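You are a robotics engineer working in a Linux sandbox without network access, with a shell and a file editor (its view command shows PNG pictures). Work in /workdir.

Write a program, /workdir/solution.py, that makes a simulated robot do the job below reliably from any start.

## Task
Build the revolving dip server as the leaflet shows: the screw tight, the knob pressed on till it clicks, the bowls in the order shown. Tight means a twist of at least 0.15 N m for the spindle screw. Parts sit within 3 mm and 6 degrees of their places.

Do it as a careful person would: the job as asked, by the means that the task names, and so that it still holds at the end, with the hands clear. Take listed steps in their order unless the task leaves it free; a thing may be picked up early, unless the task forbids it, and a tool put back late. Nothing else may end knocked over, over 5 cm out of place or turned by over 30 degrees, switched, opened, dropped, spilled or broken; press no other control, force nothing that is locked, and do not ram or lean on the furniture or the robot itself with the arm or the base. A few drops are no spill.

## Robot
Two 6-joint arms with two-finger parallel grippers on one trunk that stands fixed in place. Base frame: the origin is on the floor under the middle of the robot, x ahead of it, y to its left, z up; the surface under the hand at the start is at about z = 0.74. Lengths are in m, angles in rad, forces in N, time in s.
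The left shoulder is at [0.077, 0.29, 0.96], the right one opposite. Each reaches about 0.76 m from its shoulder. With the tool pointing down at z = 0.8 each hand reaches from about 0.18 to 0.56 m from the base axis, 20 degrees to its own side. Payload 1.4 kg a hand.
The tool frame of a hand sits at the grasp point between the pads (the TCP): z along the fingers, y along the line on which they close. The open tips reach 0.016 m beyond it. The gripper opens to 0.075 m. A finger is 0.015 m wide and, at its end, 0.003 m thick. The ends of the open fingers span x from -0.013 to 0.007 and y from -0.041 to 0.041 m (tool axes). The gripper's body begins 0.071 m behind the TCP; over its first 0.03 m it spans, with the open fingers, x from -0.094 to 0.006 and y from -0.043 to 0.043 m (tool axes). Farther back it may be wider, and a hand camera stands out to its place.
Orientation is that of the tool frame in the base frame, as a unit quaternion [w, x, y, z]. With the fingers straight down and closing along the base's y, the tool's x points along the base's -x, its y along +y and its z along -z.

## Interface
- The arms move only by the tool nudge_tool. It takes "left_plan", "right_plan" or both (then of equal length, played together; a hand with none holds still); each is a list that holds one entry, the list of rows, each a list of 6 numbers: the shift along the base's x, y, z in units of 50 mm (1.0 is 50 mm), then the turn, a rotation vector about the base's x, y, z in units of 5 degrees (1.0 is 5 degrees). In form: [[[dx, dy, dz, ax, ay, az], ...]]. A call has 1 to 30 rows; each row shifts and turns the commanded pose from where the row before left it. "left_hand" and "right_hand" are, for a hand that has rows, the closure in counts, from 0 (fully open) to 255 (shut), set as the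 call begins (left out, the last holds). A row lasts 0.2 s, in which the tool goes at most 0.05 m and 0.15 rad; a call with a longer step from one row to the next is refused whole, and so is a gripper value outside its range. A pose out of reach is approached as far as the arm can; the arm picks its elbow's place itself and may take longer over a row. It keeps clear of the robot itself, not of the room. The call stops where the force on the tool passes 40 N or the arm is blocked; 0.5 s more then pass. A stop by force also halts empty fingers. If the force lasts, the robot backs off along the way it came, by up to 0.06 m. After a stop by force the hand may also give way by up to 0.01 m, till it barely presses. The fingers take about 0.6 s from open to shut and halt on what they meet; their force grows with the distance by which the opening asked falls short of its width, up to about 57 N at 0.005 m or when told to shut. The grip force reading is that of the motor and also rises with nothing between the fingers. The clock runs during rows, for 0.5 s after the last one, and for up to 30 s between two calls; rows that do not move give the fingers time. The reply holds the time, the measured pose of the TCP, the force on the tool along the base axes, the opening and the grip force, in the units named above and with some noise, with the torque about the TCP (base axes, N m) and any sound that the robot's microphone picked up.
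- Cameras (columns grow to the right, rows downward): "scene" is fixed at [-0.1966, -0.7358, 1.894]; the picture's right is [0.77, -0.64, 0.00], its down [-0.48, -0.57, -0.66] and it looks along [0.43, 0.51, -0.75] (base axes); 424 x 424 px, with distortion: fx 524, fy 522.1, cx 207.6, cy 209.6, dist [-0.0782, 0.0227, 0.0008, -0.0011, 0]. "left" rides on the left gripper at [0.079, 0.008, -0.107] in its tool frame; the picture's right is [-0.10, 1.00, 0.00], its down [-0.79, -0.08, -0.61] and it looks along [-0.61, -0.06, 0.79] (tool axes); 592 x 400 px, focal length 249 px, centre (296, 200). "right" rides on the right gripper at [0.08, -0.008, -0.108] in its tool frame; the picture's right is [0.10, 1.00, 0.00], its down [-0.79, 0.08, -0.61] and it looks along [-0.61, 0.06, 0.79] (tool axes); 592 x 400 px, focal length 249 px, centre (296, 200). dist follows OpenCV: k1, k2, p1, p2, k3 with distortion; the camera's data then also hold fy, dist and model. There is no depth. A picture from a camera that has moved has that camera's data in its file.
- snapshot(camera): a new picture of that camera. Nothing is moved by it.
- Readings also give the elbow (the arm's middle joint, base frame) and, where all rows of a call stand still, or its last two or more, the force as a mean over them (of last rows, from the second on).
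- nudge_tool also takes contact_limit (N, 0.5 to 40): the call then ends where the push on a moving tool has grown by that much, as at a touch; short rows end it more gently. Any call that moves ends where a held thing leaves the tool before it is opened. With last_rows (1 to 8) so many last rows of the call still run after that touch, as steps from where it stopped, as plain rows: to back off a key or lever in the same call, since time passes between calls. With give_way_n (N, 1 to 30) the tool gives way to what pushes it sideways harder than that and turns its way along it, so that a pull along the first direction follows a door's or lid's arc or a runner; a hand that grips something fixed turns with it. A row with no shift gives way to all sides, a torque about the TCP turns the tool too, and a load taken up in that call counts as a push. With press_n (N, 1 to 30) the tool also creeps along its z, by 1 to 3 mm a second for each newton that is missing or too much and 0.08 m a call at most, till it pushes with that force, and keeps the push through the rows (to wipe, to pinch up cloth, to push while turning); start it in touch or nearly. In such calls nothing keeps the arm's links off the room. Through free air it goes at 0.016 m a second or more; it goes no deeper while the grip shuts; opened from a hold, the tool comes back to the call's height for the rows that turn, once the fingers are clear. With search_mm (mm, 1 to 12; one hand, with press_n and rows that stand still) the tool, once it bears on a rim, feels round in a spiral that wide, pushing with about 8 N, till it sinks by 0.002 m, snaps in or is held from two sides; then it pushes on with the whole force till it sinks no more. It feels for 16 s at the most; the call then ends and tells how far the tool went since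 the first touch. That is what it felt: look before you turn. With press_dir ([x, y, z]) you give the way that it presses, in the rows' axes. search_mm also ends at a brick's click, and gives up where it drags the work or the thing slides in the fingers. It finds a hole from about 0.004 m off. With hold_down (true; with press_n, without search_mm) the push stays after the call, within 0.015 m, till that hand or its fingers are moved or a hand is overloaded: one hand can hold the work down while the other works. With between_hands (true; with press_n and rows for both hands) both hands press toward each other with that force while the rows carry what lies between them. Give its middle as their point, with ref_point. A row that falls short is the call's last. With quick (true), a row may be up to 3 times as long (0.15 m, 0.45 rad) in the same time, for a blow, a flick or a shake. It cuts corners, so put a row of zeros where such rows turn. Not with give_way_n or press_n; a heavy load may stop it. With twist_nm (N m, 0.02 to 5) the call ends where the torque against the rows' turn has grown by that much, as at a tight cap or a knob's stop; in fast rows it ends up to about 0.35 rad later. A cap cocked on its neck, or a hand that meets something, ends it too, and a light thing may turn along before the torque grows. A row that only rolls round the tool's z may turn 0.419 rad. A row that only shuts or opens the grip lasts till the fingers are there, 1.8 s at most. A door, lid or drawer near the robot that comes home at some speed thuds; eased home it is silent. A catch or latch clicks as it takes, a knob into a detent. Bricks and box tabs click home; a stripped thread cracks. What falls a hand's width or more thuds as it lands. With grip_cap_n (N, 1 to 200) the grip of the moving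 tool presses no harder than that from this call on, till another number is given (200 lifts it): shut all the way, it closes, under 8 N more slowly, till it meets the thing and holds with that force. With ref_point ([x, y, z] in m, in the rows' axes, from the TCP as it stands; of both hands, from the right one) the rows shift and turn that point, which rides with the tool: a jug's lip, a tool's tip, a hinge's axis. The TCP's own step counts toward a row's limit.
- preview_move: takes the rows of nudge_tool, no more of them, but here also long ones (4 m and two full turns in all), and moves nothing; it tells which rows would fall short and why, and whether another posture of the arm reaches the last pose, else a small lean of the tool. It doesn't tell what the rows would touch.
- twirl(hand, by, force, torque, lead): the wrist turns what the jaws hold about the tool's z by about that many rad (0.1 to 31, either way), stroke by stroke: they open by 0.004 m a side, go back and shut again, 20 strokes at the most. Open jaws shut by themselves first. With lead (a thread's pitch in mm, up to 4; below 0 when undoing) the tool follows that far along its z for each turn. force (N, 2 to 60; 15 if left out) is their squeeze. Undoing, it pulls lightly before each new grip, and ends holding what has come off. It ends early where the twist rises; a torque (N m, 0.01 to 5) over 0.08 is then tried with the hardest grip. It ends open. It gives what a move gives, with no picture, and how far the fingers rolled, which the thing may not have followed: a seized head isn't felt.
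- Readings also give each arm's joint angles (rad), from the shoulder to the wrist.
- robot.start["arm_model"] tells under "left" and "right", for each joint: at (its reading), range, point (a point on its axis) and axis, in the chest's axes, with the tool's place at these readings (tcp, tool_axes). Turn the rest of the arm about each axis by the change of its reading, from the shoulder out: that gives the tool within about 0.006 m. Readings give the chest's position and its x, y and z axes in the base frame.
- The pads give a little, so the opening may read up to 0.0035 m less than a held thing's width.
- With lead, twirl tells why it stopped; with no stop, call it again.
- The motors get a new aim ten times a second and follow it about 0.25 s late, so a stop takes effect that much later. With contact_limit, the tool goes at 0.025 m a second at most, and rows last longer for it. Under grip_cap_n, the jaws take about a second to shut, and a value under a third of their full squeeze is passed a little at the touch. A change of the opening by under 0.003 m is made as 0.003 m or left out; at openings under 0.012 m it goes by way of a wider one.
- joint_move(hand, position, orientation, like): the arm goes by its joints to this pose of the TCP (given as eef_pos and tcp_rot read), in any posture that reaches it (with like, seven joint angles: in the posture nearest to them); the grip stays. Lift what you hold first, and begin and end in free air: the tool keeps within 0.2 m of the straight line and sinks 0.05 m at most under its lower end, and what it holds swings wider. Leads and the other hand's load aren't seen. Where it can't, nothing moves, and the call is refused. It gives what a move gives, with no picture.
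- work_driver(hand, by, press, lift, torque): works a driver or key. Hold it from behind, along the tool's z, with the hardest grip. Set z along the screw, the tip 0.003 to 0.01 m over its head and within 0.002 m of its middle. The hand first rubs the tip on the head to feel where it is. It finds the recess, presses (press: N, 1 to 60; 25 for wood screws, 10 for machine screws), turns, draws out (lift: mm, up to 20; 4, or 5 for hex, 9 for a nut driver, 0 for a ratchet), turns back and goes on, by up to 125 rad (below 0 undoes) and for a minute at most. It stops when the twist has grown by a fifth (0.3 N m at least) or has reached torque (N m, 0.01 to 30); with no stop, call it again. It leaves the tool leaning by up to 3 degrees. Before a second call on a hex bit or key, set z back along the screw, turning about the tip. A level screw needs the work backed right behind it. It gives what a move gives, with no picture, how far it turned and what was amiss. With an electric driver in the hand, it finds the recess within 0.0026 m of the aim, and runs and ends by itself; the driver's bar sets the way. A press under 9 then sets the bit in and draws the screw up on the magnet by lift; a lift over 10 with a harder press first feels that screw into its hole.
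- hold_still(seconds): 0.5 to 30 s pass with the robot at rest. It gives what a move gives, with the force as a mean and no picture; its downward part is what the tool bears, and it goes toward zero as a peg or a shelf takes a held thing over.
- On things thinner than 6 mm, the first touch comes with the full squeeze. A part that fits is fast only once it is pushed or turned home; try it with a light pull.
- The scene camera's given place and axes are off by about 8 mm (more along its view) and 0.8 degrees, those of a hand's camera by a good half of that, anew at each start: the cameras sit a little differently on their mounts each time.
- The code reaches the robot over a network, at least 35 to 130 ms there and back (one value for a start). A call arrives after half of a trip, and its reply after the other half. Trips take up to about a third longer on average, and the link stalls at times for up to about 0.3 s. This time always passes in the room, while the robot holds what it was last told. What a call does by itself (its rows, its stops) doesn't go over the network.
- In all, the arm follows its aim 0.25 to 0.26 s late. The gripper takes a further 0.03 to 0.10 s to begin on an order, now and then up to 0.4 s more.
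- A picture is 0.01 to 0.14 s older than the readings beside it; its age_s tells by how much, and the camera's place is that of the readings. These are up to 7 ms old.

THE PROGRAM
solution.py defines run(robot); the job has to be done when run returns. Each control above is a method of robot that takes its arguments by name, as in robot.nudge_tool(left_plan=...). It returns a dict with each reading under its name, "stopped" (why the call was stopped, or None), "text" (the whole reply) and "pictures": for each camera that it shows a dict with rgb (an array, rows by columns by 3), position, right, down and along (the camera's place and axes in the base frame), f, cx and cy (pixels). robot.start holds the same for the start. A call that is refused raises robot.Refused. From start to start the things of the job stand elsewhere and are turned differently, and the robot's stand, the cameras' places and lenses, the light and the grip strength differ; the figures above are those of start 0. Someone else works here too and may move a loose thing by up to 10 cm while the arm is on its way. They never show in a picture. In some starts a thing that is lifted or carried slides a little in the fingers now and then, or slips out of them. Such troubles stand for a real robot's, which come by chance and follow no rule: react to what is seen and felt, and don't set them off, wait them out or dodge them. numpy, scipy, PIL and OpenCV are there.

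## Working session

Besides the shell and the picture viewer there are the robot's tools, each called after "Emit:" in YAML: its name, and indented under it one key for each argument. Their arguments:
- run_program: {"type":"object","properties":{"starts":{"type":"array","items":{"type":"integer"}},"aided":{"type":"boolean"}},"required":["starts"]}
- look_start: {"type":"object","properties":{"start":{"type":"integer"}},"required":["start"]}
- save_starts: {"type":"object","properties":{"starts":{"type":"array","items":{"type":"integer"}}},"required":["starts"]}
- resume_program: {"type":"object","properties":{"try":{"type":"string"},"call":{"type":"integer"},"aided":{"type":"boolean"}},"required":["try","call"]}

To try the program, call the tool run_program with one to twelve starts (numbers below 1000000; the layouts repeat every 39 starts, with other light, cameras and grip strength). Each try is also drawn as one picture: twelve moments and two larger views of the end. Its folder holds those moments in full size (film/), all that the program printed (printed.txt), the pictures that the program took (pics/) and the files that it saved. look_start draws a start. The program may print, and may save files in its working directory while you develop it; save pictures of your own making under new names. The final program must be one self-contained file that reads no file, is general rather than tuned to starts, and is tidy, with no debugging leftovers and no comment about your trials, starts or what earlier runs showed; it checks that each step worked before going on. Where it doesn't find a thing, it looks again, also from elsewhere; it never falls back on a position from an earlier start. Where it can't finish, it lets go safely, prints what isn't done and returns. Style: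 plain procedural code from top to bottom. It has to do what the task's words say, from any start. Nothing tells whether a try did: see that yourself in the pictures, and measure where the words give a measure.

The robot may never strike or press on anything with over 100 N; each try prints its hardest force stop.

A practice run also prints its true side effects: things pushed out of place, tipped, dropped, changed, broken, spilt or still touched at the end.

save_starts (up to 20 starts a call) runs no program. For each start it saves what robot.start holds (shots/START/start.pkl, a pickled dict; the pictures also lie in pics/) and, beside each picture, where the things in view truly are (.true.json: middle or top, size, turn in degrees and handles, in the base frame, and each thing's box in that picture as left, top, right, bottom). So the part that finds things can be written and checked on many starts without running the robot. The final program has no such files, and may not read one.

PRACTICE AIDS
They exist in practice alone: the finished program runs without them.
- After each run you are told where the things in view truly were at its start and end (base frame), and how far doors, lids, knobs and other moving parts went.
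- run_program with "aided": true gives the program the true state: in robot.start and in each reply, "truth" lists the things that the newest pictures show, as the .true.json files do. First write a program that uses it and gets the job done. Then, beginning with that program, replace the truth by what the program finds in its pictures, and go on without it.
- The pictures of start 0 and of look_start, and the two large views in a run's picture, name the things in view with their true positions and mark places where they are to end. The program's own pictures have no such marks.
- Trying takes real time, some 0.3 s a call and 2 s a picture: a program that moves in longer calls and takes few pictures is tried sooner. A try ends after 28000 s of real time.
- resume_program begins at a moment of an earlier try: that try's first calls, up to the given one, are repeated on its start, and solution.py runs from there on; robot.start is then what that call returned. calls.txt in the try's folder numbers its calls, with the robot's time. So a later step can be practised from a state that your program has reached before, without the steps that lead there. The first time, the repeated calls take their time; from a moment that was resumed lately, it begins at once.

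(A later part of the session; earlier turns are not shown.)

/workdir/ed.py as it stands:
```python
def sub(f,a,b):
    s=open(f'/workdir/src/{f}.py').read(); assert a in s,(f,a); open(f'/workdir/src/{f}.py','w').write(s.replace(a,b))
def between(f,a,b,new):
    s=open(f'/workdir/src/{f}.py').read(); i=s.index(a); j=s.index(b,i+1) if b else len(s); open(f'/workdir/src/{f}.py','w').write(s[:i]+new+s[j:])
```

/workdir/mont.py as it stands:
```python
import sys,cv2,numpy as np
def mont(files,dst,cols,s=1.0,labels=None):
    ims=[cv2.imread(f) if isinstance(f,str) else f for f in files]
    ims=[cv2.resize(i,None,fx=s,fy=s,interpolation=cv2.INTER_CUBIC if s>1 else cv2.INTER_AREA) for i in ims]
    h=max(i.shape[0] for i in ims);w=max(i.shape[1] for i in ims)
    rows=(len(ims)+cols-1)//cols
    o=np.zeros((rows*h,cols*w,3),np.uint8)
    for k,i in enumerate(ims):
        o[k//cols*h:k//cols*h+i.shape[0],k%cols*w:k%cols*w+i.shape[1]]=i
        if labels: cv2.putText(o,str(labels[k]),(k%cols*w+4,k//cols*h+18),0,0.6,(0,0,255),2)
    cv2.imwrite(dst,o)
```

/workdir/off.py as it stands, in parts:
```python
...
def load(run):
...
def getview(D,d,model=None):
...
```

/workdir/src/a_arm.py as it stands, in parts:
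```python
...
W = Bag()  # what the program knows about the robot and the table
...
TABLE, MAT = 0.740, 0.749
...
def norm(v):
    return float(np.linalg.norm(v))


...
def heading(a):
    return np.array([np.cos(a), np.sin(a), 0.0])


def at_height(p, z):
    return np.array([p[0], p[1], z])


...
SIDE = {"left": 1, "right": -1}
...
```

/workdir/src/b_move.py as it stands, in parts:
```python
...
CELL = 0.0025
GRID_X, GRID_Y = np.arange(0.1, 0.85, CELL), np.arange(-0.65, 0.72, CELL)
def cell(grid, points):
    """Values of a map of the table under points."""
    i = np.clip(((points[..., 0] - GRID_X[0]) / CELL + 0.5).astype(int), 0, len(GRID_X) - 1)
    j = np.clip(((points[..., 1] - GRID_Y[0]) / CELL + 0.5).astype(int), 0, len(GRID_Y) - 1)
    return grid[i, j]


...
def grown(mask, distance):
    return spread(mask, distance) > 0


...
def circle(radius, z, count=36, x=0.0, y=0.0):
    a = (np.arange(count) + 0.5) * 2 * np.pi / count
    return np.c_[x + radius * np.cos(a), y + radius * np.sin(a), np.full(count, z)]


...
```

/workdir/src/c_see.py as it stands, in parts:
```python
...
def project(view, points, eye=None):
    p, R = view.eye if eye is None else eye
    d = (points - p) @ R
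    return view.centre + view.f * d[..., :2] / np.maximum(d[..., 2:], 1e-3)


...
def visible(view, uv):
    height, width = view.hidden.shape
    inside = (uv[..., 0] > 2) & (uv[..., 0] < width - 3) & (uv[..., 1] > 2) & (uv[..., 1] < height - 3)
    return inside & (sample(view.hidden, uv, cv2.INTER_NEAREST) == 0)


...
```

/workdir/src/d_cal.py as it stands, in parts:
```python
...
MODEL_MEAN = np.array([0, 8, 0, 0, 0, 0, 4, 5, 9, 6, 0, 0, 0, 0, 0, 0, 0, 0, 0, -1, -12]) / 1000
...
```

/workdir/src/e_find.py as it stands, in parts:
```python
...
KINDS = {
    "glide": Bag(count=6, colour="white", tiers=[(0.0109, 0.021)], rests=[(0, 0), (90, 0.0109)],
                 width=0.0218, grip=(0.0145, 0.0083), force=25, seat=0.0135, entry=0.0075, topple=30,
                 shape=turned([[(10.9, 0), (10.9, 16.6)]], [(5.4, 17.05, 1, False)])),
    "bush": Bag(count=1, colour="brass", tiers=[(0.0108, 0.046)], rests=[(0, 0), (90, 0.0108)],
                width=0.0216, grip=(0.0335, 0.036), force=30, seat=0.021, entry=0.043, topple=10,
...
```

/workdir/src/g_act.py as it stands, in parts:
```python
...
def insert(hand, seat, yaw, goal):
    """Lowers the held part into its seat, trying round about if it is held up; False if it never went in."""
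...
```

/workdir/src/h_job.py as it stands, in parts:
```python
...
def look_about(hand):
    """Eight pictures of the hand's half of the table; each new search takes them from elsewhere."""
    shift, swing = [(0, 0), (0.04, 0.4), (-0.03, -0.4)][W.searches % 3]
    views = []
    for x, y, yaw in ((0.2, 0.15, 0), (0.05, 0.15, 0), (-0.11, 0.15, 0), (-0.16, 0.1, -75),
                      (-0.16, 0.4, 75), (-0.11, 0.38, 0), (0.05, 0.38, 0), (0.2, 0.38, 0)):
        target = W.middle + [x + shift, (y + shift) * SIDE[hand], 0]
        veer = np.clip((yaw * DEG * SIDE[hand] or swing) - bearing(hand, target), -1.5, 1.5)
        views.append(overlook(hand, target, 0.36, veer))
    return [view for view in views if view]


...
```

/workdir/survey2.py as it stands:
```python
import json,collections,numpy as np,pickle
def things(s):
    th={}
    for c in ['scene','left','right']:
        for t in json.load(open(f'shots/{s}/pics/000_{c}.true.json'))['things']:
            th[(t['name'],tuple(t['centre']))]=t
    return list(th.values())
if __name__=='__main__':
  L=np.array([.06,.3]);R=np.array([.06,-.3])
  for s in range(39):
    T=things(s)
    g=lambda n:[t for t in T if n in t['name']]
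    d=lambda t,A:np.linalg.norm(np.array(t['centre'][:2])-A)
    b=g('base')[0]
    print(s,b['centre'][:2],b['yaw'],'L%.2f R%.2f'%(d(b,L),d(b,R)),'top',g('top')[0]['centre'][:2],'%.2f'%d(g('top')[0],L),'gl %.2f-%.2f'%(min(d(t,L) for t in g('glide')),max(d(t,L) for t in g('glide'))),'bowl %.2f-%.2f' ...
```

```bash
cd /workdir && cat src/c_see.py src/e_find.py
```

```text
# ---------------------------------------------------------------- pictures and outlines

FINGER = np.array([[-55.1, 2.6, -39.5], [-17.1, 0.1, 3.0], [-4.8, 0, 15.9], [5.8, 0, 15.7], [5.8, 2.6, 15.7],
                   [5.6, 7.5, -10.7], [5.5, 21.5, -43.5]]) / 1000
FINGER_ROOT = np.array([[6, 30, -62], [6, 0, -66], [-75, 0, -66]]) / 1000


def place_camera(view, model):
    """True pose of the camera in a view."""
    p, R = corrected(view.hand, view.q, *view.tool, model)
    return p + R @ (view.mount[0] + model[10:13]), R @ turn(model[13:16]) @ view.mount[1]


def look(hand):
    """Takes a picture with a hand's camera."""
    send(hand, still(1))
    picture = W.robot.snapshot(camera=hand)["pictures"][hand]
    p, R = read_pose(hand)
    axes = np.array([picture["right"], picture["down"], picture["along"]]).T
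    view = Bag(hand=hand, q=read_angles(hand), tool=(p, R), width=opening(hand), rgb=picture["rgb"], f=picture["f"],
               mount=(R.T @ (picture["position"] - p), R.T @ axes),
               centre=np.array([picture["cx"] - 0.5, picture["cy"] - 0.5]))
    develop(view)
    return view


def develop(view):
    """Adds to a view its true camera pose, smoothed pictures and the mask of the hand's own parts."""
    model = W.arm[view.hand].model
    view.eye = place_camera(view, model)
    view.grip = corrected(view.hand, view.q, *view.tool, model)
    view.image = cv2.GaussianBlur(view.rgb.astype(np.float32) / 255, (0, 0), 0.6)
    view.soft = cv2.GaussianBlur(np.sqrt(view.image), (0, 0), 1.0)
    view.hidden = np.zeros(view.rgb.shape[:2], np.uint8)
    view.hidden[275:] = 1
    for side in (-1, 1):
        points = (np.vstack([FINGER, FINGER_ROOT]) + [0, view.width / 2, 0]) * [1, side, 1]
        uv = project(view, view.grip[0] + points @ view.grip[1].T)
        for part in (uv[[0, 1, 2, 3, 4, 5, 8, 9]], uv[[0, 5, 6, 7, 8, 9]]):
            cv2.fillConvexPoly(view.hidden, cv2.convexHull(np.round(part).astype(np.int32)), 1)
    view.hidden = cv2.dilate(view.hidden, np.ones((7, 7), np.uint8))


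def project(view, points, eye=None):
    p, R = view.eye if eye is None else eye
    d = (points - p) @ R
    return view.centre + view.f * d[..., :2] / np.maximum(d[..., 2:], 1e-3)


def on_plane(view, uv, z):
    """Where the rays of pixels meet a level plane."""
    xy = (np.asarray(uv, float) - view.centre) / view.f
    ray = np.concatenate([xy, np.ones_like(xy[..., :1])], -1) @ view.eye[1].T
    return view.eye[0] + ray * (z - view.eye[0][2]) / np.minimum(ray[..., 2:], -1e-3)


def sample(image, uv, method=cv2.INTER_LINEAR):
    grid = np.clip(uv, -9, 999).astype(np.float32).reshape(-1, uv.shape[-2], 2)
    out = cv2.remap(image, grid, None, method, borderMode=cv2.BORDER_REPLICATE)
    return out.reshape(uv.shape[:-1] + image.shape[2:])


def visible(view, uv):
    height, width = view.hidden.shape
    inside = (uv[..., 0] > 2) & (uv[..., 0] < width - 3) & (uv[..., 1] > 2) & (uv[..., 1] < height - 3)
    return inside & (sample(view.hidden, uv, cv2.INTER_NEAREST) == 0)


def find_edges(image, uv, normal, polarity, reach):
    """Offset along each normal, in pixels, of the best edge nearby, and its strength."""
    s = np.arange(-reach - 1, reach + 1.01, 0.5)
    line = sample(image, uv[:, None] + s[:, None] * normal[:, None], cv2.INTER_CUBIC)
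    step = (line[:, 2:] - line[:, :-2]) / np.sqrt(4 * abs(line.mean(1, keepdims=True)) + 0.01)
    strength = np.linalg.norm(step, axis=2) * (step.sum(2) * polarity[:, None] >= 0)
    s, row = s[1:-1], np.arange(len(uv))
    k = np.argmax((strength * np.exp(-0.5 * (s / reach) ** 2))[:, 1:-1], 1) + 1
    a, b, c = strength[row, k - 1], strength[row, k], strength[row, k + 1]
    return s[k] + 0.5 * np.clip(0.5 * (a - c) / np.minimum(a - 2 * b + c, -1e-9), -1, 1), b


def silhouette(view, profile, pose):
    """Corners of the outline of a convex turned body, given as circles: radius, height and, if off the axis, x and y."""
    points = pose[0] + np.vstack([circle(r, z, 48, *centre) for r, z, *centre in profile]) @ pose[1].T
    return points[cv2.convexHull(project(view, points).astype(np.float32), returnPoints=False)[:, 0]]


def covered(uv, corners):
    """Which pixels lie inside a convex outline, or within a pixel of it."""
    along = np.roll(corners, -1, 0) - corners
    normal = np.c_[along[:, 1], -along[:, 0]] / np.maximum(np.linalg.norm(along, axis=1), 1e-9)[:, None]
    return (np.einsum("ijk,jk->ij", uv[:, None] - corners, normal) < 1).all(1)


def outline(view, shape, pose):
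    """Points on the edges that a part shows at a pose, their normals in the picture, and their polarity.

    A shape has bodies (convex profiles, the foremost first) and rings (x, y, radius, z, polarity, behind):
    circles on faces that look along its axis, which the bodies hide if behind is set. It may be sunk by some depth.
    """
    corners = [silhouette(view, profile, pose) for profile in shape.bodies]
    hulls = [project(view, c) for c in corners]
    points, tangents, signs = [np.zeros((0, 3))], [np.zeros((0, 3))], [np.zeros(0)]
    for i, (c, hull) in enumerate(zip(corners, hulls)):
        length = np.r_[0, np.cumsum(np.linalg.norm(np.roll(hull, -1, 0) - hull, axis=1))]
        s = np.linspace(0, length[-1], int(np.clip(length[-1] / 2.5, 16, 130)), endpoint=False)
        k = np.searchsorted(length, s, "right") - 1
        along = (np.roll(c, -1, 0) - c)[k]
        p = c[k] + along * ((s - length[k]) / (length[k + 1] - length[k]))[:, None]
        keep = np.ones(len(p), bool)
        for other in hulls[:i] + hulls[i + 1:]:
            keep &= ~covered(project(view, p), other)
        points.append(p[keep]), tangents.append(along[keep]), signs.append(np.full(keep.sum(), shape.polarity))
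    for x, y, radius, z, polarity, behind in shape.rings:
        facing = 1 if z > 0 else -1
        if facing * ((view.eye[0] - pose[0]) @ pose[1][:, 2] - z) < 0.015:
            continue
        p = pose[0] + circle(radius, z, int(np.clip(radius * 2400, 14, 120)), x, y) @ pose[1].T
        keep = np.ones(len(p), bool)
        for hull in hulls if behind else []:
            keep &= ~covered(project(view, p), hull)
        along = facing * (np.roll(p, 1, 0) - np.roll(p, -1, 0))
        points.append(p[keep]), tangents.append(along[keep]), signs.append(np.full(keep.sum(), polarity))
    points, tangents = np.vstack(points), np.vstack(tangents)
    uv = project(view, points)
    t = project(view, points + 0.01 * tangents) - uv
    normal = np.c_[t[:, 1], -t[:, 0]] / np.maximum(np.linalg.norm(t, axis=1), 1e-9)[:, None]
    keep = visible(view, uv) if len(uv) else np.zeros(0, bool)
    keep &= (points - pose[0]) @ pose[1][:, 2] > getattr(shape, "sunk", -1)
    return points[keep], normal[keep], np.concatenate(signs)[keep]


def edge_jacobian(view, points, normal, pivot):
    """Pixels along the normals for each m of shift and each rad of turn about the pivot."""
    d = (points - view.eye[0]) @ view.eye[1]
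    pull = np.c_[normal, -(normal * d[:, :2]).sum(1) / d[:, 2]] * view.f / d[:, 2:] @ view.eye[1].T
    return np.c_[pull, np.cross(points - pivot, pull)]


def fit(view, shape, pose, doubt, reaches=(4, 3, 2, 2, 1.5)):
    """Moves a part's outline onto the picture's edges. Doubt: how far the given pose may be off, by axis."""
    p, R = pose
    prior = 1 / np.asarray(doubt, float) ** 2
    for reach in reaches:
        points, normal, polarity = outline(view, shape, (p, R))
        if len(points) < 10:
            return Bag(p=pose[0], R=pose[1], score=0.0, count=0, spread=np.asarray(doubt, float))
        offset, strength = find_edges(view.image, project(view, points), normal, polarity, reach)
        J = edge_jacobian(view, points, normal, p)
        moved, step = np.r_[p - pose[0], turn_vector(R @ pose[1].T)], np.zeros(6)
        for scale in (reach, reach / 2, reach / 4, reach / 5):
            weight = np.clip(strength / 0.04, 0, 1) / (1 + ((offset - J @ step) / scale) ** 2) / (0.4 * reach) ** 2
            H = (J.T * weight) @ J + np.diag(prior)
            step = np.linalg.solve(H, (J.T * weight) @ offset - prior * moved)
        p, R = p + step[:3], turn(step[3:]) @ R
    agree = (abs(offset - J @ step) < 0.7) & (strength > 0.015)
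    return Bag(p=p, R=R, score=float(agree.mean()), count=int(agree.sum()), spread=np.sqrt(np.diag(np.linalg.inv(H))))


def edge_match(view, shape, pose, shifts):
    """For each shift of a part, how well its outline lies on edges of the picture."""
    points, normal, polarity = outline(view, shape, pose)
    if len(points) < 10:
        return np.zeros(len(shifts))
    uv = project(view, points + shifts[:, None])
    step = sample(view.soft, uv + normal) - sample(view.soft, uv - normal)
    strength = np.linalg.norm(step, axis=2) * (step.sum(2) * polarity >= 0)
    return (np.sqrt(np.minimum(strength, 0.15)) * visible(view, uv)).mean(1)


def lattice(span, pitch, heights=(0.0,)):
    s = np.arange(-span, span + pitch / 2, pitch)
    return np.stack(np.meshgrid(s, s, heights), -1).reshape(-1, 3)


def plan_view(view, xs, ys, z):
    """The picture laid out on a level grid, and where on it the camera sees."""
    grid = np.stack(np.broadcast_arrays(xs[:, None], ys[None, :], z), -1)
    uv = project(view, grid)
    steep = np.linalg.norm(grid - view.eye[0], axis=2) < 2.3 * (view.eye[0][2] - z)
    return sample(view.rgb, uv).astype(np.float32) + 4, visible(view, uv) & steep


# ---------------------------------------------------------------- finding the parts

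def turned(bodies, rings=(), polarity=0):
    """A shape from measures in mm; its rings are centred: (radius, height, polarity, behind)."""
    return Bag(bodies=[[(r / 1000, z / 1000) for r, z in body] for body in bodies], polarity=polarity,
               rings=[(0, 0, r / 1000, z / 1000, sign, behind) for r, z, sign, behind in rings])


RECESSES = [0.080 * heading(-k * 0.4 * np.pi) for k in range(5)]
TOP_FACE = 0.012
TOP = turned([], [(115, 1000 * TOP_FACE, 0, False), (23.9, 16.9, 0, False), (12, 31, 1, False)])
TOP.rings += [(p[0], p[1], 0.0216, TOP_FACE - 0.0003, 0, False) for p in RECESSES]

# tiers: radius and height of the cylinders that hold a part.
# rests: the ways it can lie, as the lean of its axis in degrees and the height of its foot's middle.
# width, grip, force: the jaws' gap on it, where on its axis they take it (upright, lying), and how hard.
# seat, entry: height of its foot over the base's when it is fitted, and how far it goes in.
# topple: the slant in degrees from which it falls back on its foot.
KINDS = {
    "glide": Bag(count=6, colour="white", tiers=[(0.0109, 0.021)], rests=[(0, 0), (90, 0.0109)],
                 width=0.0218, grip=(0.0145, 0.0083), force=25, seat=0.0135, entry=0.0075, topple=30,
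                 shape=turned([[(10.9, 0), (10.9, 16.6)]], [(5.4, 17.05, 1, False)])),
    "bush": Bag(count=1, colour="brass", tiers=[(0.0108, 0.046)], rests=[(0, 0), (90, 0.0108)],
                width=0.0216, grip=(0.0335, 0.036), force=30, seat=0.021, entry=0.043, topple=10,
                shape=turned([[(10.8, 0), (10.8, 45.8)]], [(7.05, 45.8, 1, False), (7.05, 0, 1, False)])),
    "top": Bag(count=1, tiers=[(0.115, TOP_FACE), (0.024, 0.018), (0.018, 0.0325)],
               width=0.036, grip=(0.027,), force=200, seat=0.035, entry=0.0325, topple=0, shape=TOP),
    "washer": Bag(count=1, colour="white", tiers=[(0.0148, 0.009)], rests=[(0, 0.006), (0, 0)],
                  width=0.0292, grip=(0.009,), force=25, seat=0.065, entry=0.0025, topple=0,
                  shape=turned([[(14.4, 8.9), (14.4, 9)]], [(4.1, 9, 1, False)])),
    "screw": Bag(count=1, colour="steel", tiers=[(0.0064, 0.026)], rests=[(0, 0), (79, 0.0029)],
                 width=0.0124, grip=(0.025, 0.022), force=25, seat=0.063, entry=0.011, topple=-1,
                 shape=turned([[(6.2, 18.2), (6.2, 26)], [(1.5, 0), (3.45, 1.5), (3.45, 18.2)]], polarity=1)),
    "knob": Bag(count=1, colour="brown", tiers=[(0.024, 0.0425)], rests=[(0, 0)],
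                width=0.0476, grip=(0.0235,), force=200, seat=0.054, entry=0.028, topple=0,
                shape=turned([[(23.8, 0), (23.8, 31), (20.5, 36), (14, 40), (4, 42.5)]], polarity=1)),
    "bowl": Bag(count=5, colour="wood", tiers=[(0.027, 0.030)], rests=[(0, 0)],
                width=0.053, grip=(0.0215,), force=20, seat=0.0415, entry=0.006, topple=0,
                shape=turned([[(19.8, 0), (23.8, 8), (26.7, 19), (27, 30)]], [(23.9, 30, 1, False)])),
}
for spec in KINDS.values():
    spec.radius, spec.height = spec.tiers[0][0], spec.tiers[-1][1]
    spec.hull = np.vstack([circle(r, z, 24) for r, height in spec.tiers for z in (0, height)])

# the bowls' woods in the leaflet's order, clockwise from above, with their pinkness and warmth
WOODS = {"padauk": (0.245, 0.325), "oak": (-0.005, 0.31), "purpleheart": (0.245, 0.095),
         "cherry": (0.097, 0.305), "walnut": (0.10, 0.188)}


def hues(view):
    """Pinkness, warmth and brightness of each pixel, as logarithms."""
    red, green, blue = np.moveaxis(np.log(cv2.GaussianBlur(view.rgb.astype(np.float32), (0, 0), 0.9) + 4), 2, 0)
    return (red + blue) / 2 - green, (red - blue) / 2, green


def learn_tint(hand, views):
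    """Takes the boards' colour in this hand's camera as the measure for all other colours."""
    found = []
    for view in views:
        pink, warm, light = hues(view)
        board = (pink < -0.03) & (pink > -0.16) & (abs(warm - 0.02) < 0.1) & (light > 4.5) & (view.hidden == 0)
        found.append(np.c_[pink[board], warm[board]])
    W.arm[hand].tint = np.median(np.vstack(found), 0)


def colours(view):
    """Masks of the pixels that have each material's colour."""
    if not hasattr(view, "masks"):
        pink, warm, light = hues(view)
        pink, warm = pink - W.arm[view.hand].tint[0], warm - W.arm[view.hand].tint[1]
        board = (abs(warm) < 0.1) & (abs(pink + 0.02) < 0.048)
        table = (abs(warm - 0.2) < 0.1) & (abs(pink - 0.002) < 0.047)
        red, green, blue = np.moveaxis(cv2.blur(view.rgb, (3, 3)).astype(int), 2, 0)
        glare = np.maximum(red, green) > 228
        table |= glare & (red > green + 2) & (blue < red - 30) & (blue > 130)
        ground = ((board | table) & (view.hidden == 0) & (light > 4.0)).astype(np.float32)
        light = light - (cv2.blur(light * ground, (71, 71)) + 0.05) / (cv2.blur(ground, (71, 71)) + 0.01)
        brass = (pink < -0.11) & (warm > 0.25)
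        slope = cv2.morphologyEx(view.soft, cv2.MORPH_GRADIENT, np.ones((3, 3), np.uint8)).max(2)
        masks = dict(edge=slope > 0.04, board=board & (light > -0.8) & ~glare, table=table & (light > -0.8),
                     glare=glare, bare=(board | table) & (light > -0.8), brass=brass, blue=warm < -0.22,
                     white=(abs(warm) < 0.11) & (pink > 0.028) & (light > -0.65) & ~table,
                     steel=(abs(warm) < 0.11) & ((light < -0.45) | (pink > 0.03)),
                     brown=(abs(pink - 0.115) < 0.07) & (abs(warm - 0.19) < 0.11),
                     wood=((pink > 0.05) & (warm > 0.07) | (warm > 0.29) | (light < -1.2)) & (pink > -0.14) & ~table)
        view.masks = {name: mask.astype(np.float32) for name, mask in masks.items()}
    return view.masks


def layer(view, name, z):
    """A colour mask laid out on the table's grid at a height, and where the camera sees that grid."""
    grid = np.stack(np.broadcast_arrays(GRID_X[:, None], GRID_Y[None, :], z), -1)
    uv = project(view, grid)
    seen = visible(view, uv) & (np.linalg.norm(grid - view.eye[0], axis=2) < 1.9 * (view.eye[0][2] - z))
    return sample(colours(view)[name], uv) * seen, seen


def resting(kind, middle, ground, rest, yaw):
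    """Pose of a part that rests on the ground with its middle over a point."""
    R = rz(yaw) @ ry(rest[0] * DEG)
    return at_height(middle - R[:, 2] * KINDS[kind].height / 2, ground + rest[1]), R


def middle_of(part):
    return part.p + part.R[:, 2] * KINDS[part.kind].height / 2


def lies(part):
    return part.R[2, 2] < 0.7


def alike(part, other, gap):
    """Whether two fits show a part at one place and resting in one way."""
    agreement = part.R[:, 2] @ other.R[:, 2]
    return (apart(middle_of(part), middle_of(other)) < gap and abs(part.p[2] - other.p[2]) < 0.004
            and (agreement if part.kind == "screw" else abs(agreement)) > 0.85)


def sunk_shape(kind):
    """The shape of a part without what its seat hides."""
    spec = KINDS[kind]
    return Bag(**vars(spec.shape), sunk=spec.entry + 0.0005 if kind in ("glide", "screw", "bowl") else -1)


def loose_shape(kind, pose):
    """A screw stands upright only in a hole."""
    return sunk_shape(kind) if kind == "screw" and pose[1][2, 2] > 0.7 else KINDS[kind].shape


def colour_match(view, kind, pose, shifts):
    """For each shift of a part, how well its colour fills its outline and ends there."""
    points, normal, _ = outline(view, Bag(**{**vars(loose_shape(kind, pose)), "rings": []}), pose)
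    if len(points) < 10:
        return np.zeros(len(shifts))
    mask = colours(view)[KINDS[kind].colour]
    uv = project(view, points + shifts[:, None])
    step = normal * (0.5 + 0.002 * view.f / ((pose[0] - view.eye[0]) @ view.eye[1][:, 2]))
    inside = uv - step * max(1, KINDS[kind].radius / 0.01)
    return ((sample(mask, inside) - sample(mask, uv + step)) * visible(view, uv)).mean(1)


def settle(view, kind, poses, span, tinted=0.5):
    """The best fit of a part near any of some poses. Its merit tells how sure that is: a share by colour, the rest by edges."""
    shape, shifts = loose_shape(kind, poses[0]), lattice(span, max(0.001, span / 5))
    match = np.array([tinted * colour_match(view, kind, pose, shifts) + 2 * (1 - tinted) * edge_match(view, shape, pose, shifts)
                      for pose in poses])
    i, j = np.unravel_index(match.argmax(), match.shape)
    found = fit(view, shape, (poses[i][0] + shifts[j], poses[i][1]), [0.003, 0.003, 0.001, 0.01, 0.01, 0.15], (3, 2, 1.5))
    found.kind, found.view = kind, view
    found.merit = (1 - tinted) * found.score + tinted * colour_match(view, kind, (found.p, found.R), np.zeros((1, 3)))[0]
    return found


def peaks(values, least, gap):
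    """Places on the table's grid where values are highest within a gap."""
    places, values = [], values.copy()
    while values.max() > least and len(places) < 14:
        i, j = np.unravel_index(values.argmax(), values.shape)
        places.append(np.array([GRID_X[i], GRID_Y[j], 0.0]))
        cv2.circle(values, (int(j), int(i)), int(gap / CELL), 0, -1)
    return places


def guesses(view, kind, spot, span, tinted=0.5):
    """Fits of a part near a point, one for each way that it may rest there."""
    spec, found, heights = KINDS[kind], [], support()
    for rest in spec.rests:
        ground = float(cell(heights, spot + circle(0 if rest[0] else 0.7 * spec.radius, 0, 8)).max())
        middle = on_plane(view, project(view, spot), ground + rest[1] + np.cos(rest[0] * DEG) * spec.height / 2)
        for yaws in np.arange(0, 180 if kind == "bush" else 360, 20).reshape(-1, 3) if rest[0] else [[0]]:
            found.append(settle(view, kind, [resting(kind, middle, ground, rest, a * DEG) for a in yaws], span, tinted))
    return found


def detect(view, kind, region):
    """All likely parts of a kind that a picture shows within a region of the table's grid."""
    spec, found = KINDS[kind], []
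    level = np.maximum(support(), MAT) + (0.005 if kind == "screw" else spec.height / 2)
    mask, radius = layer(view, spec.colour, level)[0], spec.radius / CELL
    blobs = average(mask, disc(radius)) - 0.7 * average(mask, disc(2.2 * radius + 2, 1.6 * radius + 1))
    for spot in peaks(blobs * region, 0.3, 1.7 * spec.radius + 0.004):
        fits = guesses(view, kind, at_height(spot, cell(level, spot)), 0.004 + spec.height / 5)
        found += [f for f in fits if f.merit > max(0.5, max(g.merit for g in fits) - 0.1) and f.count >= 12]
    return found


def share(views, name, z):
    """In what share of the pictures each cell of the table's grid has a colour."""
    masks, seen = zip(*[layer(view, name, z) for view in views])
    return sum(masks) / np.maximum(sum(seen), 1)


def map_table(views):
    """Maps the two boards, the bare patches and the blue key."""
    area = (abs(GRID_X[:, None] - W.middle[0]) < 0.32) & (abs(GRID_Y - W.middle[1]) < 0.62)
    board = share(views, "board", MAT) / (1.05 - share(views, "glare", MAT))
    W.ground = np.full(board.shape, TABLE, np.float32)
    for side in (-1, 1):
        cells = grown(grown((board > 0.6) & area & (side * (GRID_Y - W.middle[1]) > 0), -0.0075), 0.0075)
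        count, labels, stats, _ = cv2.connectedComponentsWithStats(cells.astype(np.uint8))
        if count > 1:
            largest = labels == 1 + stats[1:, 4].argmax()
            touching = np.unique(labels[cells & grown(grown(largest, 0.06), 0.06)])
            corners = cv2.boxPoints(cv2.minAreaRect(cv2.findNonZero(np.isin(labels, touching).astype(np.uint8))))
            cv2.fillConvexPoly(W.ground, np.round(corners).astype(np.int32), MAT)
    W.bare = np.where(W.ground > TABLE + 0.001, board > 0.4, share(views, "bare", TABLE) > 0.45) & area
    W.key = grown(grown((share(views, "blue", 0.837) > 0.5) & area, -0.004), 0.008)
    W.region = grown(grown(grown(W.bare, -0.005), 0.045), -0.03) | (W.ground > TABLE + 0.001)


def in_sight(view, part):
    middle = middle_of(part)
    return (visible(view, project(view, middle + circle(KINDS[part.kind].radius, 0, 6))).all()
            and norm(middle - view.eye[0]) < 1.9 * (view.eye[0][2] - middle[2]))


def gather(kind, views, region, gap):
    """Likely parts of a kind; each has the merit that all pictures of its place give it, less the worst."""
    tried, parts = [], []
    for f in sorted((f for view in views for f in detect(view, kind, region)), key=lambda f: -f.merit * min(f.count, 30)):
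        if not cell(region, middle_of(f)) or any(alike(f, g, gap) for g in tried):
            continue
        tried.append(f)
        seen = [f] + [settle(view, kind, [(f.p, f.R)], 0.6 * gap) for view in views if view is not f.view and in_sight(view, f)]
        merits = sorted([g.merit for g in seen] + [0.5] * (len(seen) == 1), reverse=True)
        seen = [g for g in seen if g.merit > 0.5]
        best = max(seen, key=lambda g: g.merit ** 3 * g.count)
        scatter = np.median([apart(middle_of(g), middle_of(best)) for g in seen])
        parts.append(Bag(kind=kind, wood=None, p=best.p, R=best.R, seen=seen, ball_seen=False,
                         merit=np.mean(merits[:max(2, len(merits) - 1)]) - 12 * scatter))
    return parts


def take_stock(views, gap, sought=None):
    """The loose parts; where two claim the same place, the surer one has it. The sought kind may lie on the server."""
    wanted = {kind: spec.count - sum(seat.kind == kind for seat in W.fitted) for kind, spec in KINDS.items()}
    server = near(W.base, 0.115 if is_fitted("top") else 0.1)
    face = server.copy()
    for part in fitted_parts():
        if part.kind != "top" and not (part.kind == "glide" and is_fitted("top")):
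            face &= ~near(part.p, KINDS[part.kind].radius + 0.004)
    found = [part for kind in KINDS if wanted[kind] and kind != "top"
             for part in gather(kind, views, np.where(server, face & (kind == sought), W.region), gap)]
    parts = []
    for part in sorted(found, key=lambda part: 0.12 * sum(apart(p, middle_of(part)) < 0.02 for p in W.empty) - part.merit):
        room = all(apart(middle_of(part), middle_of(other))
                   > (0.8 if other.kind == part.kind else 1.05) * (KINDS[part.kind].radius + KINDS[other.kind].radius)
                   for other in parts)
        if room and part.merit > 0.5 and sum(other.kind == part.kind for other in parts) < wanted[part.kind]:
            parts.append(part)
        elif room: note('  spare', part.kind, '%.2f' % part.merit, part.p.round(3), lies(part))  #D
    return parts + (find_top(views) if wanted["top"] else [])


def name_woods(bowls):
    """Gives each loose bowl the wood, of those not yet fitted, that its colour suits."""
    names, tones = [name for name in WOODS if not any(seat.wood == name for seat in W.fitted)], []
    for bowl in bowls:
        pixels = []
        for found in bowl.seen:
            uv = project(found.view, found.p + np.vstack([circle(r, 0.03) for r in (0.008, 0.015, 0.022)]))
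            values = sample(np.dstack(hues(found.view)), uv)[visible(found.view, uv)]
            pixels += [v[:2] - W.arm[found.view.hand].tint for v in values if v[2] >= np.median(values[:, 2])]
        tones.append(np.median(pixels, 0))
    misfit = np.array([[norm(tone - WOODS[name]) ** 2 for name in names] for tone in tones]).reshape(-1, len(names) or 1)
    for i, j in zip(*linear_sum_assignment(misfit)):
        bowls[i].wood = names[j]
        note('wood', names[j], tones[i], bowls[i].p)  #D


def note_landmarks(parts):
    """Upright parts that several pictures show tie those pictures together."""
    for part in parts:
        if part.kind in ("glide", "bowl") and not lies(part):
            seen, height = [f for f in part.seen if f.merit > 0.68 and f.count > 20], 0.8 * KINDS[part.kind].height
            rays = [(f.view, f.view.eye[1].T @ (f.p + height * UP - f.view.eye[0]), part.p[2] + height) for f in seen]
            W.landmarks += [rays] * (len(rays) > 1)


def fit_top(view, pose, span):
    """Full pose of the round top as this picture has it, or None."""
    (p, R), rim, shifts = pose, Bag(bodies=[], rings=TOP.rings[:3], polarity=0), lattice(span, 0.002)
    p = p + shifts[edge_match(view, rim, pose, shifts).argmax()]
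    shifts, yaws = lattice(0.004, 0.002), np.arange(0, 72, 2) * DEG
    match = np.array([edge_match(view, TOP, (p, R @ rz(a)), shifts) for a in yaws])
    i, j = np.unravel_index(match.argmax(), match.shape)
    found = fit(view, TOP, (p + shifts[j], R @ rz(yaws[i])), [0.006] * 3 + [0.05] * 3, (6, 4, 3, 2, 2, 1.5))
    return found if found.score > 0.45 and found.count > 70 else None


def find_top(views):
    """The top, as a list of one part or none: a pale disc on a board, or else a large round edge anywhere."""
    pale = share(views, "table", MAT + TOP_FACE)
    disc_match = (average(pale, disc(44)) - 0.6 * average(pale, disc(52, 48))) * grown(W.ground > TABLE + 0.001, 0.02)
    edges = share(views, "edge", MAT + TOP_FACE)
    ring_match = (average(edges, disc(48, 44)) - average(edges, disc(56, 52))) * W.region
    for spot in peaks(disc_match, 0.35, 0.05)[:2] + peaks(ring_match, 0.05, 0.03)[:6]:
        for height in (MAT, TABLE, MAT + 0.016):
            fits = [fit_top(view, (at_height(spot, height), np.eye(3)), 0.024) for view in views
                    if apart(view.eye[0], spot) < 0.3]
            best = max(filter(None, fits), key=lambda found: found.count * found.score, default=None)
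            if best and best.score > 0.55:
                return [Bag(kind="top", wood=None, p=best.p, R=best.R)]
    return []
```

```bash
cd /workdir && cat off.py vw.py det.py | cut -c1-260
```

```text
import glob,pickle,os,sys,zlib
for _f in sorted(glob.glob('/workdir/src/[a-h]_*.py'))+['/workdir/src/dev.py']: exec(compile(open(_f).read(),_f,'exec'))
from mont import mont
np.set_printoptions(precision=4,suppress=True,linewidth=190)
def load(run):
    run=glob.glob(f'/workdir/runs/{run}')[0]
    D=pickle.load(open(run+'/log.pkl','rb')); D['run']=run
    files=[f for f in sorted(glob.glob(run+'/pics/*.png'),key=lambda f:int(os.path.basename(f).split('_')[0])) if not os.path.basename(f).startswith('000')]
    files=files[len(files)-len(D['views']):]
    for d,f in zip(D['views'],files): d['file']=f
    D['by']={d['n']:d for d in D['views']}; D['models']={h:np.r_[m,np.zeros(21-len(m))] for h,m in D['models'].items()}
    W.arm={h:Bag(model=D['models'][h],mount=D['mounts'][h][0],mount_weight=D['mounts'][h][1],held=None,tint=D.get('tints',{}).get(h)) for h in SIDE}
    W.robot=Bag(n=0,truth=D['truth0']); W.fitted=[]; W.loose=[]
    return D
def state(D,i):
    vars(W).update(pickle.loads(zlib.decompress(D['check'][i][2])))
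def getview(D,d,model=None):
    if isinstance(d,int):
        d=D['by'][max(n for n in D['by'] if n<=d)]
        c=[i for i,c in enumerate(D['check']) if c[0]<=d['n']]
        if c: state(D,c[-1])
        W.base,W.base_yaw,W.fitted=d['base'],d['yaw'],d['fitted']; W.arm[d['hand']].held=d['held'] and Bag(**vars(d['held'])); W.robot.truth=d['truth']
    v=Bag(**d); v.rgb=cv2.imread(d['file'])[...,::-1].copy()
    W.arm[v.hand].model=D['models'][v.hand] if model is None else model
    develop(v); return v
def draw(v,items,s=2,box=None,col=(0,255,0)):
    im=np.ascontiguousarray(v.rgb[...,::-1]); x0=y0=0
    if box is not None:
        x0,y0=max(0,int(box[0])),max(0,int(box[1])); im=im[y0:int(box[3]),x0:int(box[2])]
    im=cv2.resize(im,None,fx=s,fy=s,interpolation=cv2.INTER_CUBIC)
    for shape,pose in items:
        P=outline(v,shape,pose)[0]
        for u in project(v,P): cv2.circle(im,tuple(np.round((u-[x0,y0]+.5)*s-.5).astype(int).tolist()),0 if s<3 else 1,col,-1)
    return im
def world(D):
    th={}
    for d in [dict(truth=D['truth0'])]+D['views']:
        for t in d['truth'] or []: th[(t['name'],tuple(np.round(t['centre'],2)))]=t
    return list(th.values())
def flush():
    print('\n'.join(NOTES)); NOTES.clear()
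from off import *
D=load(sys.argv[1]); ims=[]; s=float(os.environ.get('S',3)); B=[int(x) for x in os.environ.get('B','216,70,376,220').split(',')]
for n in sys.argv[2:]:
    v=getview(D,int(n),D['by'][max(k for k in D['by'] if k<=int(n))]['model']); items=[]
    if W.arm[v.hand].held: fit_held(v); p=in_hand(v.hand,v.grip); items.append((KINDS[p.kind].shape,(p.p,p.R)))
    if not os.environ.get('NOS'):
        f=fit_server(v)
        if f: items.append((server_shape(),(f.p,f.R)))
    ims.append(draw(v,[] if os.environ.get('RAW') else items,s,B))
mont(ims,'v/a.png',int(os.environ.get('C',4)),1.0,sys.argv[2:]); flush()
from off import *
def setup(r):
    D=load(r); D['T']=world(D); vs=D['by']
    W.sightings=[(Bag(**vs[s[0]]),s[1],s[2]) for s in D['sightings']]; W.landmarks=[]; W.barred=[]; W.empty=[]
    v,p,R=W.sightings[0]; e=place_camera(v,D['models'][v.hand]); W.base=e[0]+e[1]@p; W.base_yaw=np.arctan2(*(e[1]@R)[1::-1,0])
    update_models(); D['models']={h:W.arm[h].model for h in SIDE}; W.middle=W.base
    D['V']=V=[getview(D,d) for d in D['views'] if d['tag']=='survey' or ('look_about' in d['tag'] and d['n']<100)]
    for h in SIDE: learn_tint(h,[v for v in D['V'] if v.hand==h])
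    map_table(V); note_landmarks(take_stock(V,.016)); update_models()
    for v in V: develop(v)
    list_parts(V); return D
def report(D):
    T=D['truth0']+[t for d in D['views'] if d['n']<100 for t in d['truth'] or []]; out=[]
    for p in W.loose:
        c=[t for t in T if p.kind in t['name'].split()[-1]]
        if not c: continue
        t=min(c,key=lambda t:apart(t['centre'],middle_of(p))); e=apart(t['centre'],middle_of(p))
        bad=e>.016 or (t['tilt']>45)!=bool(lies(p)) or (p.kind=='bowl' and t['name'].split()[0]!=p.wood)
        if bad or getattr(p,'merit',1)<.75: out.append('%s%s %.2f e%.0f'%('BAD ' if bad else '',p.kind,getattr(p,'merit',1),e*1e3))
    return out
if __name__=='__main__':
  S=pickle.load(open('v/stock.pkl','rb')) if os.path.exists('v/stock.pkl') else {}
  for r in sorted(os.path.basename(r) for a in sys.argv[1:] for r in glob.glob('runs/'+a)):
    D=setup(r); W.reply={'t':0}; N=NOTES[:]; checkpoint('x'); S[r]=CHECK[-1][2]; NOTES.clear()
    k=max(i for i,n in enumerate(N) if 'wood' in n); N=N[[i for i,n in enumerate(N[:k]) if 'spare' in n or 1][0]:]
    sp=sorted({' '.join(n.split()[2:4]) for n in N if 'spare' in n},key=lambda s:-float(s.split()[1]))[:3]
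    print(r,len(W.loose),report(D),sp,' '.join(n.split()[2][:3]+n[n.index('[',3):n.index(']',5)+1] for n in sorted(N) if 'wood' in n),flush=True)
  pickle.dump(S,open('v/stock.pkl','wb'))
```

```bash
cd /workdir && cat > t.py <<'E'
from off import *
D=load('022_start13')
g=np.array([.196,.203,.751]); ims=[];labs=[]
for d in D['views']:
    if 'look_about' in d['tag'] and d['hand']=='left' and d['n']<420:
        v=getview(D,d,d['model']); uv=project(v,g[None])
        print(d['n'],uv.round(),visible(v,uv),'%.2f'%(norm(g-v.eye[0])/(v.eye[0][2]-g[2])), v.eye[0].round(2))
        if 0<uv[0,0]<592 and 0<uv[0,1]<400 and d['n']<360:
            im=np.ascontiguousarray(v.rgb[...,::-1]); cv2.circle(im,tuple(uv[0].round().astype(int).tolist()),25,(0,0,255),1); ims.append(im); labs.append(str(d['n']))
mont(ims[:6],'v/a.png',3,0.8,labs[:6])
E
python3 t.py; grep -n "stock\|spare glide" runs/022_start13/notes.txt | cut -c1-200 | head -12
```

```text
77 [[ 15023. -83167.]] [False] 1.38 [0.41 0.11 1.  ]
80 [[ 434. -447.]] [False] 1.15 [0.35 0.11 1.06]
83 [[382. -22.]] [False] 1.04 [0.21 0.11 1.07]
86 [[236. -41.]] [False] 1.02 [0.26 0.17 1.07]
89 [[334. -61.]] [False] 1.02 [0.25 0.24 1.07]
92 [[163.   8.]] [ True] 1.09 [0.21 0.34 1.07]
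95 [[  14. -354.]] [False] 1.19 [0.34 0.34 1.06]
98 [[-41738. -87784.]] [False] 1.42 [0.44 0.34 1.03]
304 [[ 15128. -84986.]] [False] 1.34 [0.41 0.11 1.01]
307 [[ 427. -434.]] [False] 1.15 [0.34 0.11 1.06]
310 [[381. -18.]] [False] 1.04 [0.21 0.11 1.07]
313 [[240. -39.]] [False] 1.02 [0.26 0.17 1.07]
316 [[329. -54.]] [False] 1.02 [0.25 0.24 1.07]
319 [[167.  13.]] [ True] 1.09 [0.21 0.34 1.07]
322 [[  20. -348.]] [False] 1.19 [0.34 0.34 1.06]
325 [[-41827. -87119.]] [False] 1.42 [0.43 0.34 1.03]
369 [[ 52103. -68147.]] [False] 1.63 [0.42 0.04 0.97]
372 [[ 638. -461.]] [False] 1.24 [0.37 0.08 1.04]
375 [[406. -27.]] [False] 1.07 [0.26 0.1  1.07]
378 [[200.   4.]] [ True] 1.05 [0.3  0.22 1.07]
381 [[ 361. -140.]] [False] 1.06 [0.29 0.27 1.07]
384 [[ 171. -135.]] [False] 1.09 [0.26 0.33 1.07]
387 [[ 127. -908.]] [False] 1.23 [0.39 0.32 1.06]
390 [[ -2752. -92348.]] [False] 1.47 [0.46 0.29 1.01]
2:[102]   spare glide 0.54 [0.713 0.105 0.751] True
3:[102]   spare glide 0.51 [0.76  0.565 0.751] True
4:[102]   spare glide 0.50 [0.697 0.104 0.751] True
6:[102]   spare glide 0.45 [0.673 0.103 0.751] True
8:[102]   spare glide 0.57 [0.713 0.104 0.751] True
10:[102]   spare glide 0.47 [0.7   0.101 0.751] True
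11:[102]   spare glide 0.46 [ 0.639 -0.319  0.751] True
12:[102]   spare glide 0.45 [ 0.612 -0.245  0.751] True
13:[102]   spare glide 0.44 [0.729 0.055 0.751] True
14:[102]   spare glide 0.44 [0.689 0.084 0.751] True
15:[102]   spare glide 0.44 [0.674 0.102 0.75 ] True
16:[102]   spare glide 0.39 [ 0.304 -0.647  0.751] True
```

View /workdir/v/a.png

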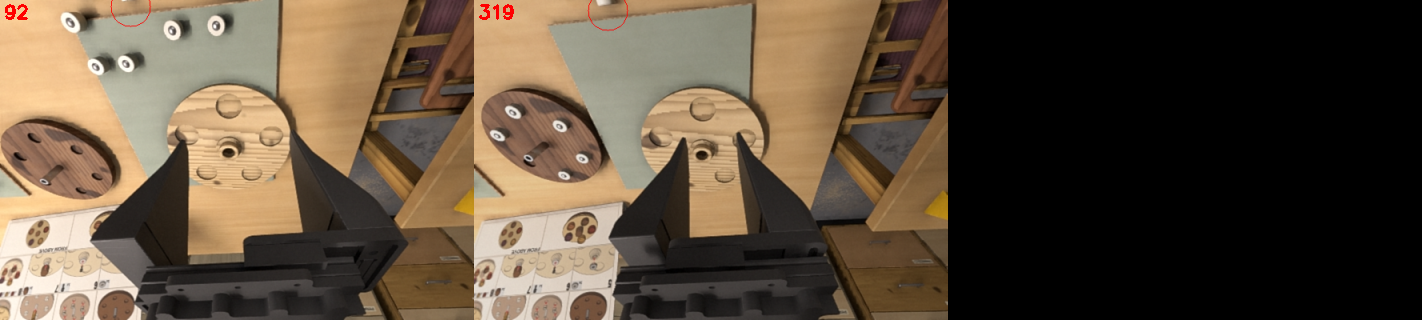

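```bash
cd /workdir && sed -n '/^def overlook/,/^def /p' src/d_cal.py; sed -n '/^def begin/,/^def /p' src/d_cal.py; grep -n "^def " src/d_cal.py; cat cov.py | cut -c1-220
python3 - <<'E'
import sys; sys.path.insert(0,'/workdir')
from survey2 import things
import numpy as np
L=[]
for s in range(39):
    T=things(s); T=list(T.values()) if isinstance(T,dict) else T
    b=[t for t in T if 'base' in t['name']][0]['centre']
    P=np.array([t['centre'] for t in T if any(k in t['name'].split()[-1] for k in('glide','bush','washer','screw','knob','bowl','top'))])
    L.append((s,b[0],b[1],P[:,0].min(),(P[:,0]-b[0]).min(),(P[:,0]-b[0]).max(),(P[:,1]-b[1]).min(),(P[:,1]-b[1]).max()))
L=np.array(L); print(L.min(0).round(3),L.max(0).round(3)); print(np.sort(L[:,3]).round(2)); print(np.sort(L[:,4]).round(2))
E
```

```text
def overlook(hand, target, distance, veer=0.0, least_tilt=0.0):
    """Takes a picture of a point from as steeply above as the arm can, high over all things."""
    for back in (0, 0.03, -0.03, 0.06, -0.06, 0.1, 0.15, 0.2):
        aim = target - back * heading(bearing(hand, target))
        for tilt in np.arange(least_tilt, 36 * DEG, 5 * DEG):
            p, R = viewpoint(aim, distance, bearing(hand, target) + veer, tilt)
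            p[2] = max(p[2], 0.89)
            if slack(hand, p, R) > 0 and p[0] > 0.17 and p[0] - 0.1 * R[0, 2] + 0.08 * R[0, 0] > 0.12:
                return look(hand) if travel(hand, p, R) else None
    return None


def find_base():
def begin(robot):
    """Parks both hands and calibrates their cameras."""
    W.robot, W.reply, W.heard = robot, robot.start, []
    W.ground, W.loose, W.fitted, W.searches, W.stale = None, [], [], 0, False
    W.barred, W.empty = [], []  # stances that have failed, and places where a part was sought in vain
    W.arm = {hand: Bag(command=read_pose(hand), model=MODEL_MEAN.copy(), lag=LAG, held=None, parked=False,
                       mount=np.zeros(6), mount_weight=np.diag(1 / MODEL_DOUBT[MOUNT])) for hand in SIDE}
    for hand in SIDE:
        W.reply = robot.joint_move(hand=hand, position=robot.start[hand + "_eef_pos"], orientation=robot.start[hand + "_tcp_rot"],
                                   like=robot.start[hand + "_joint angles"])
    for hand in SIDE:
        park(hand)
    for hand in SIDE:
        for x in (0.42, 0.5, 0.36):
            view = overlook(hand, np.array([x, 0.3 * SIDE[hand], TABLE]), 0.3)
            if view and calibrate_mount(hand, view):
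                break
        else:
            raise Unfinished(f"the {hand} fingers were not made out")
17:def calibrate_mount(hand, view):
54:def spot_base(view):
69:def fit_base(view, p, span=0.03):
81:def update_models():
107:def add_sighting(view, found):
113:def viewpoint(target, distance, yaw, tilt):
119:def overlook(hand, target, distance, veer=0.0, least_tilt=0.0):
131:def find_base():
153:def calibrate_arm(hand, stations):
169:def begin(robot):
from off import *
from survey2 import things
ims=[];labs=[]
P=[(t['centre'][0],t['centre'][1],t['name']) for s in range(39) for t in (things(s).values() if isinstance(things(s),dict) else things(s))]
for run in sys.argv[1:]:
    D=load(run); d0=[d for d in D['views'] if 'look_about' in d['tag']][:12]
    n=np.zeros((len(GRID_X),len(GRID_Y)))
    for d in d0:
        v=getview(D,d); grid=np.stack(np.broadcast_arrays(GRID_X[:,None],GRID_Y[None,:],.755),-1)
        n+=visible(v,project(v,grid))&(np.linalg.norm(grid-v.eye[0],axis=2)<1.9*(v.eye[0][2]-.755))
        if run==sys.argv[1]: print(v.hand,v.eye[0].round(2),np.degrees(angles_of(v.grip[1])).round())
    im=cv2.applyColorMap((np.minimum(n,5)*50).astype(np.uint8),cv2.COLORMAP_VIRIDIS)
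    for x,y,name in P:
        if any(k in name.split()[-1] for k in KINDS): cv2.circle(im,(int((y-GRID_Y[0])/CELL),int((x-GRID_X[0])/CELL)),1,(0,0,255),-1)
    ims.append(np.ascontiguousarray(im[::-1,::-1])); labs.append(run)
mont(ims,'v/a.png',2,1.5,labs)
[ 0.     0.364 -0.059  0.196 -0.256  0.049 -0.466  0.343] [38.     0.63   0.169  0.437 -0.09   0.188 -0.382  0.474]
[0.2  0.22 0.22 0.22 0.22 0.23 0.23 0.23 0.26 0.28 0.28 0.29 0.29 0.29
 0.31 0.32 0.33 0.33 0.33 0.34 0.34 0.35 0.35 0.36 0.37 0.37 0.38 0.38
 0.38 0.38 0.38 0.39 0.39 0.4  0.4  0.4  0.4  0.42 0.44]
[-0.26 -0.25 -0.25 -0.23 -0.22 -0.22 -0.21 -0.2  -0.2  -0.19 -0.19 -0.19
 -0.19 -0.18 -0.18 -0.18 -0.18 -0.17 -0.17 -0.17 -0.16 -0.16 -0.16 -0.16
 -0.16 -0.15 -0.15 -0.15 -0.15 -0.15 -0.14 -0.14 -0.14 -0.13 -0.12 -0.12
 -0.11 -0.11 -0.09]
```

```bash
cd /workdir && sed -n '/^def viewpoint/,/^def /p' src/d_cal.py | head -6; cat > cov2.py <<'E'
from off import *
from survey2 import things
import off
D=load('022_start13'); V={h:getview(D,[d for d in D['views'] if 'look_about' in d['tag'] and d['hand']==h][0]) for h in SIDE}
for h in SIDE: W.arm[h].model=MODEL_MEAN.copy()
cur={}
def travel(hand,p,R): cur[hand]=(p,R); return True
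def look(hand):
    v=Bag(**vars(V[hand])); p,R=cur[hand]; v.eye=(p+R@v.mount[0],R@v.mount[1]); v.grip=(p,R); return v
off.travel=travel; off.look=look
TH={s:(list(things(s).values()) if isinstance(things(s),dict) else things(s)) for s in range(39)}
grid=np.stack(np.broadcast_arrays(GRID_X[:,None],GRID_Y[None,:],.755),-1)
ims=[];labs=[];worst=[]
for s in range(39):
  for k in (0,1,2):
    W.searches=k
    W.middle=at_height([t for t in TH[s] if 'base' in t['name']][0]['centre'],TABLE)
    vs=[v for h in SIDE for v in off.look_about(h)]
    n=sum(grown(visible(v,project(v,grid))&(np.linalg.norm(grid-v.eye[0],axis=2)<1.9*(v.eye[0][2]-.755)),-.012).astype(int) for v in vs)
    P=np.array([t['centre'] for t in TH[s] if any(k in t['name'].split()[-1] for k in KINDS)])
    ring=np.vstack([P+r*heading(a) for a in np.arange(8)*np.pi/4 for r in (.05,.1)]); ring=ring[ring[:,0]>.15]
    worst.append((s,k,len(vs),cell(n,P).min(),(cell(n,ring)<2).mean(),(cell(n,ring)<1).mean()))
    if k==0 and s in (13,3,21,35):
        im=cv2.applyColorMap((np.minimum(n,5)*50).astype(np.uint8),cv2.COLORMAP_VIRIDIS)
        for x,y,_ in P: cv2.circle(im,(int((y-GRID_Y[0])/CELL),int((x-GRID_X[0])/CELL)),2,(0,0,255),-1)
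        ims.append(np.ascontiguousarray(im[::-1,::-1])); labs.append(str(s))
w=np.array(worst)
for k in (0,1,2): u=w[w[:,1]==k]; print(k,'views',u[:,2].min(),'min count',np.bincount(u[:,3].astype(int)),'ring<2 %.3f ring<1 %.3f'%(u[:,4].mean(),u[:,5].mean()))
mont(ims,'v/a.png',2,1.0,labs)
E
python3 cov2.py
python3 - <<'E'
import sys; sys.path.insert(0,'/workdir')
from ed import *
sub('src/h_job.py',"(-0.16, 0.1, -75),\n                      (-0.16, 0.4, 75)","(-0.16, 0.27, -75),\n                      (-0.16, 0.23, 75)")
E
python3 cov2.py
```

```text
def viewpoint(target, distance, yaw, tilt):
    """Tool pose that shows a point in the clear part of the picture, above the fingers."""
    R = attitude(yaw, tilt)
    return target - R @ (distance * np.array([-0.35, 0, 0.937]) + CAMERA), R


0 views 16.0 min count [ 2  1 20 16] ring<2 0.050 ring<1 0.014
1 views 16.0 min count [ 2 11 23  3] ring<2 0.092 ring<1 0.016
2 views 16.0 min count [ 0  1 31  5  2] ring<2 0.020 ring<1 0.002
0 views 16.0 min count [ 2  1 20 16] ring<2 0.050 ring<1 0.014
1 views 16.0 min count [ 2 11 23  3] ring<2 0.092 ring<1 0.016
2 views 16.0 min count [ 0  1 31  5  2] ring<2 0.020 ring<1 0.002Traceback (most recent call last):
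  File "<stdin>", line 3, in <module>
  File "/workdir/ed.py", line 2, in sub
    s=open(f'/workdir/src/{f}.py').read(); assert a in s,(f,a); open(f'/workdir/src/{f}.py','w').write(s.replace(a,b))
      ~~~~^^^^^^^^^^^^^^^^^^^^^^^^
FileNotFoundError: [Errno 2] No such file or directory: '/workdir/src/src/h_job.py.py'
```

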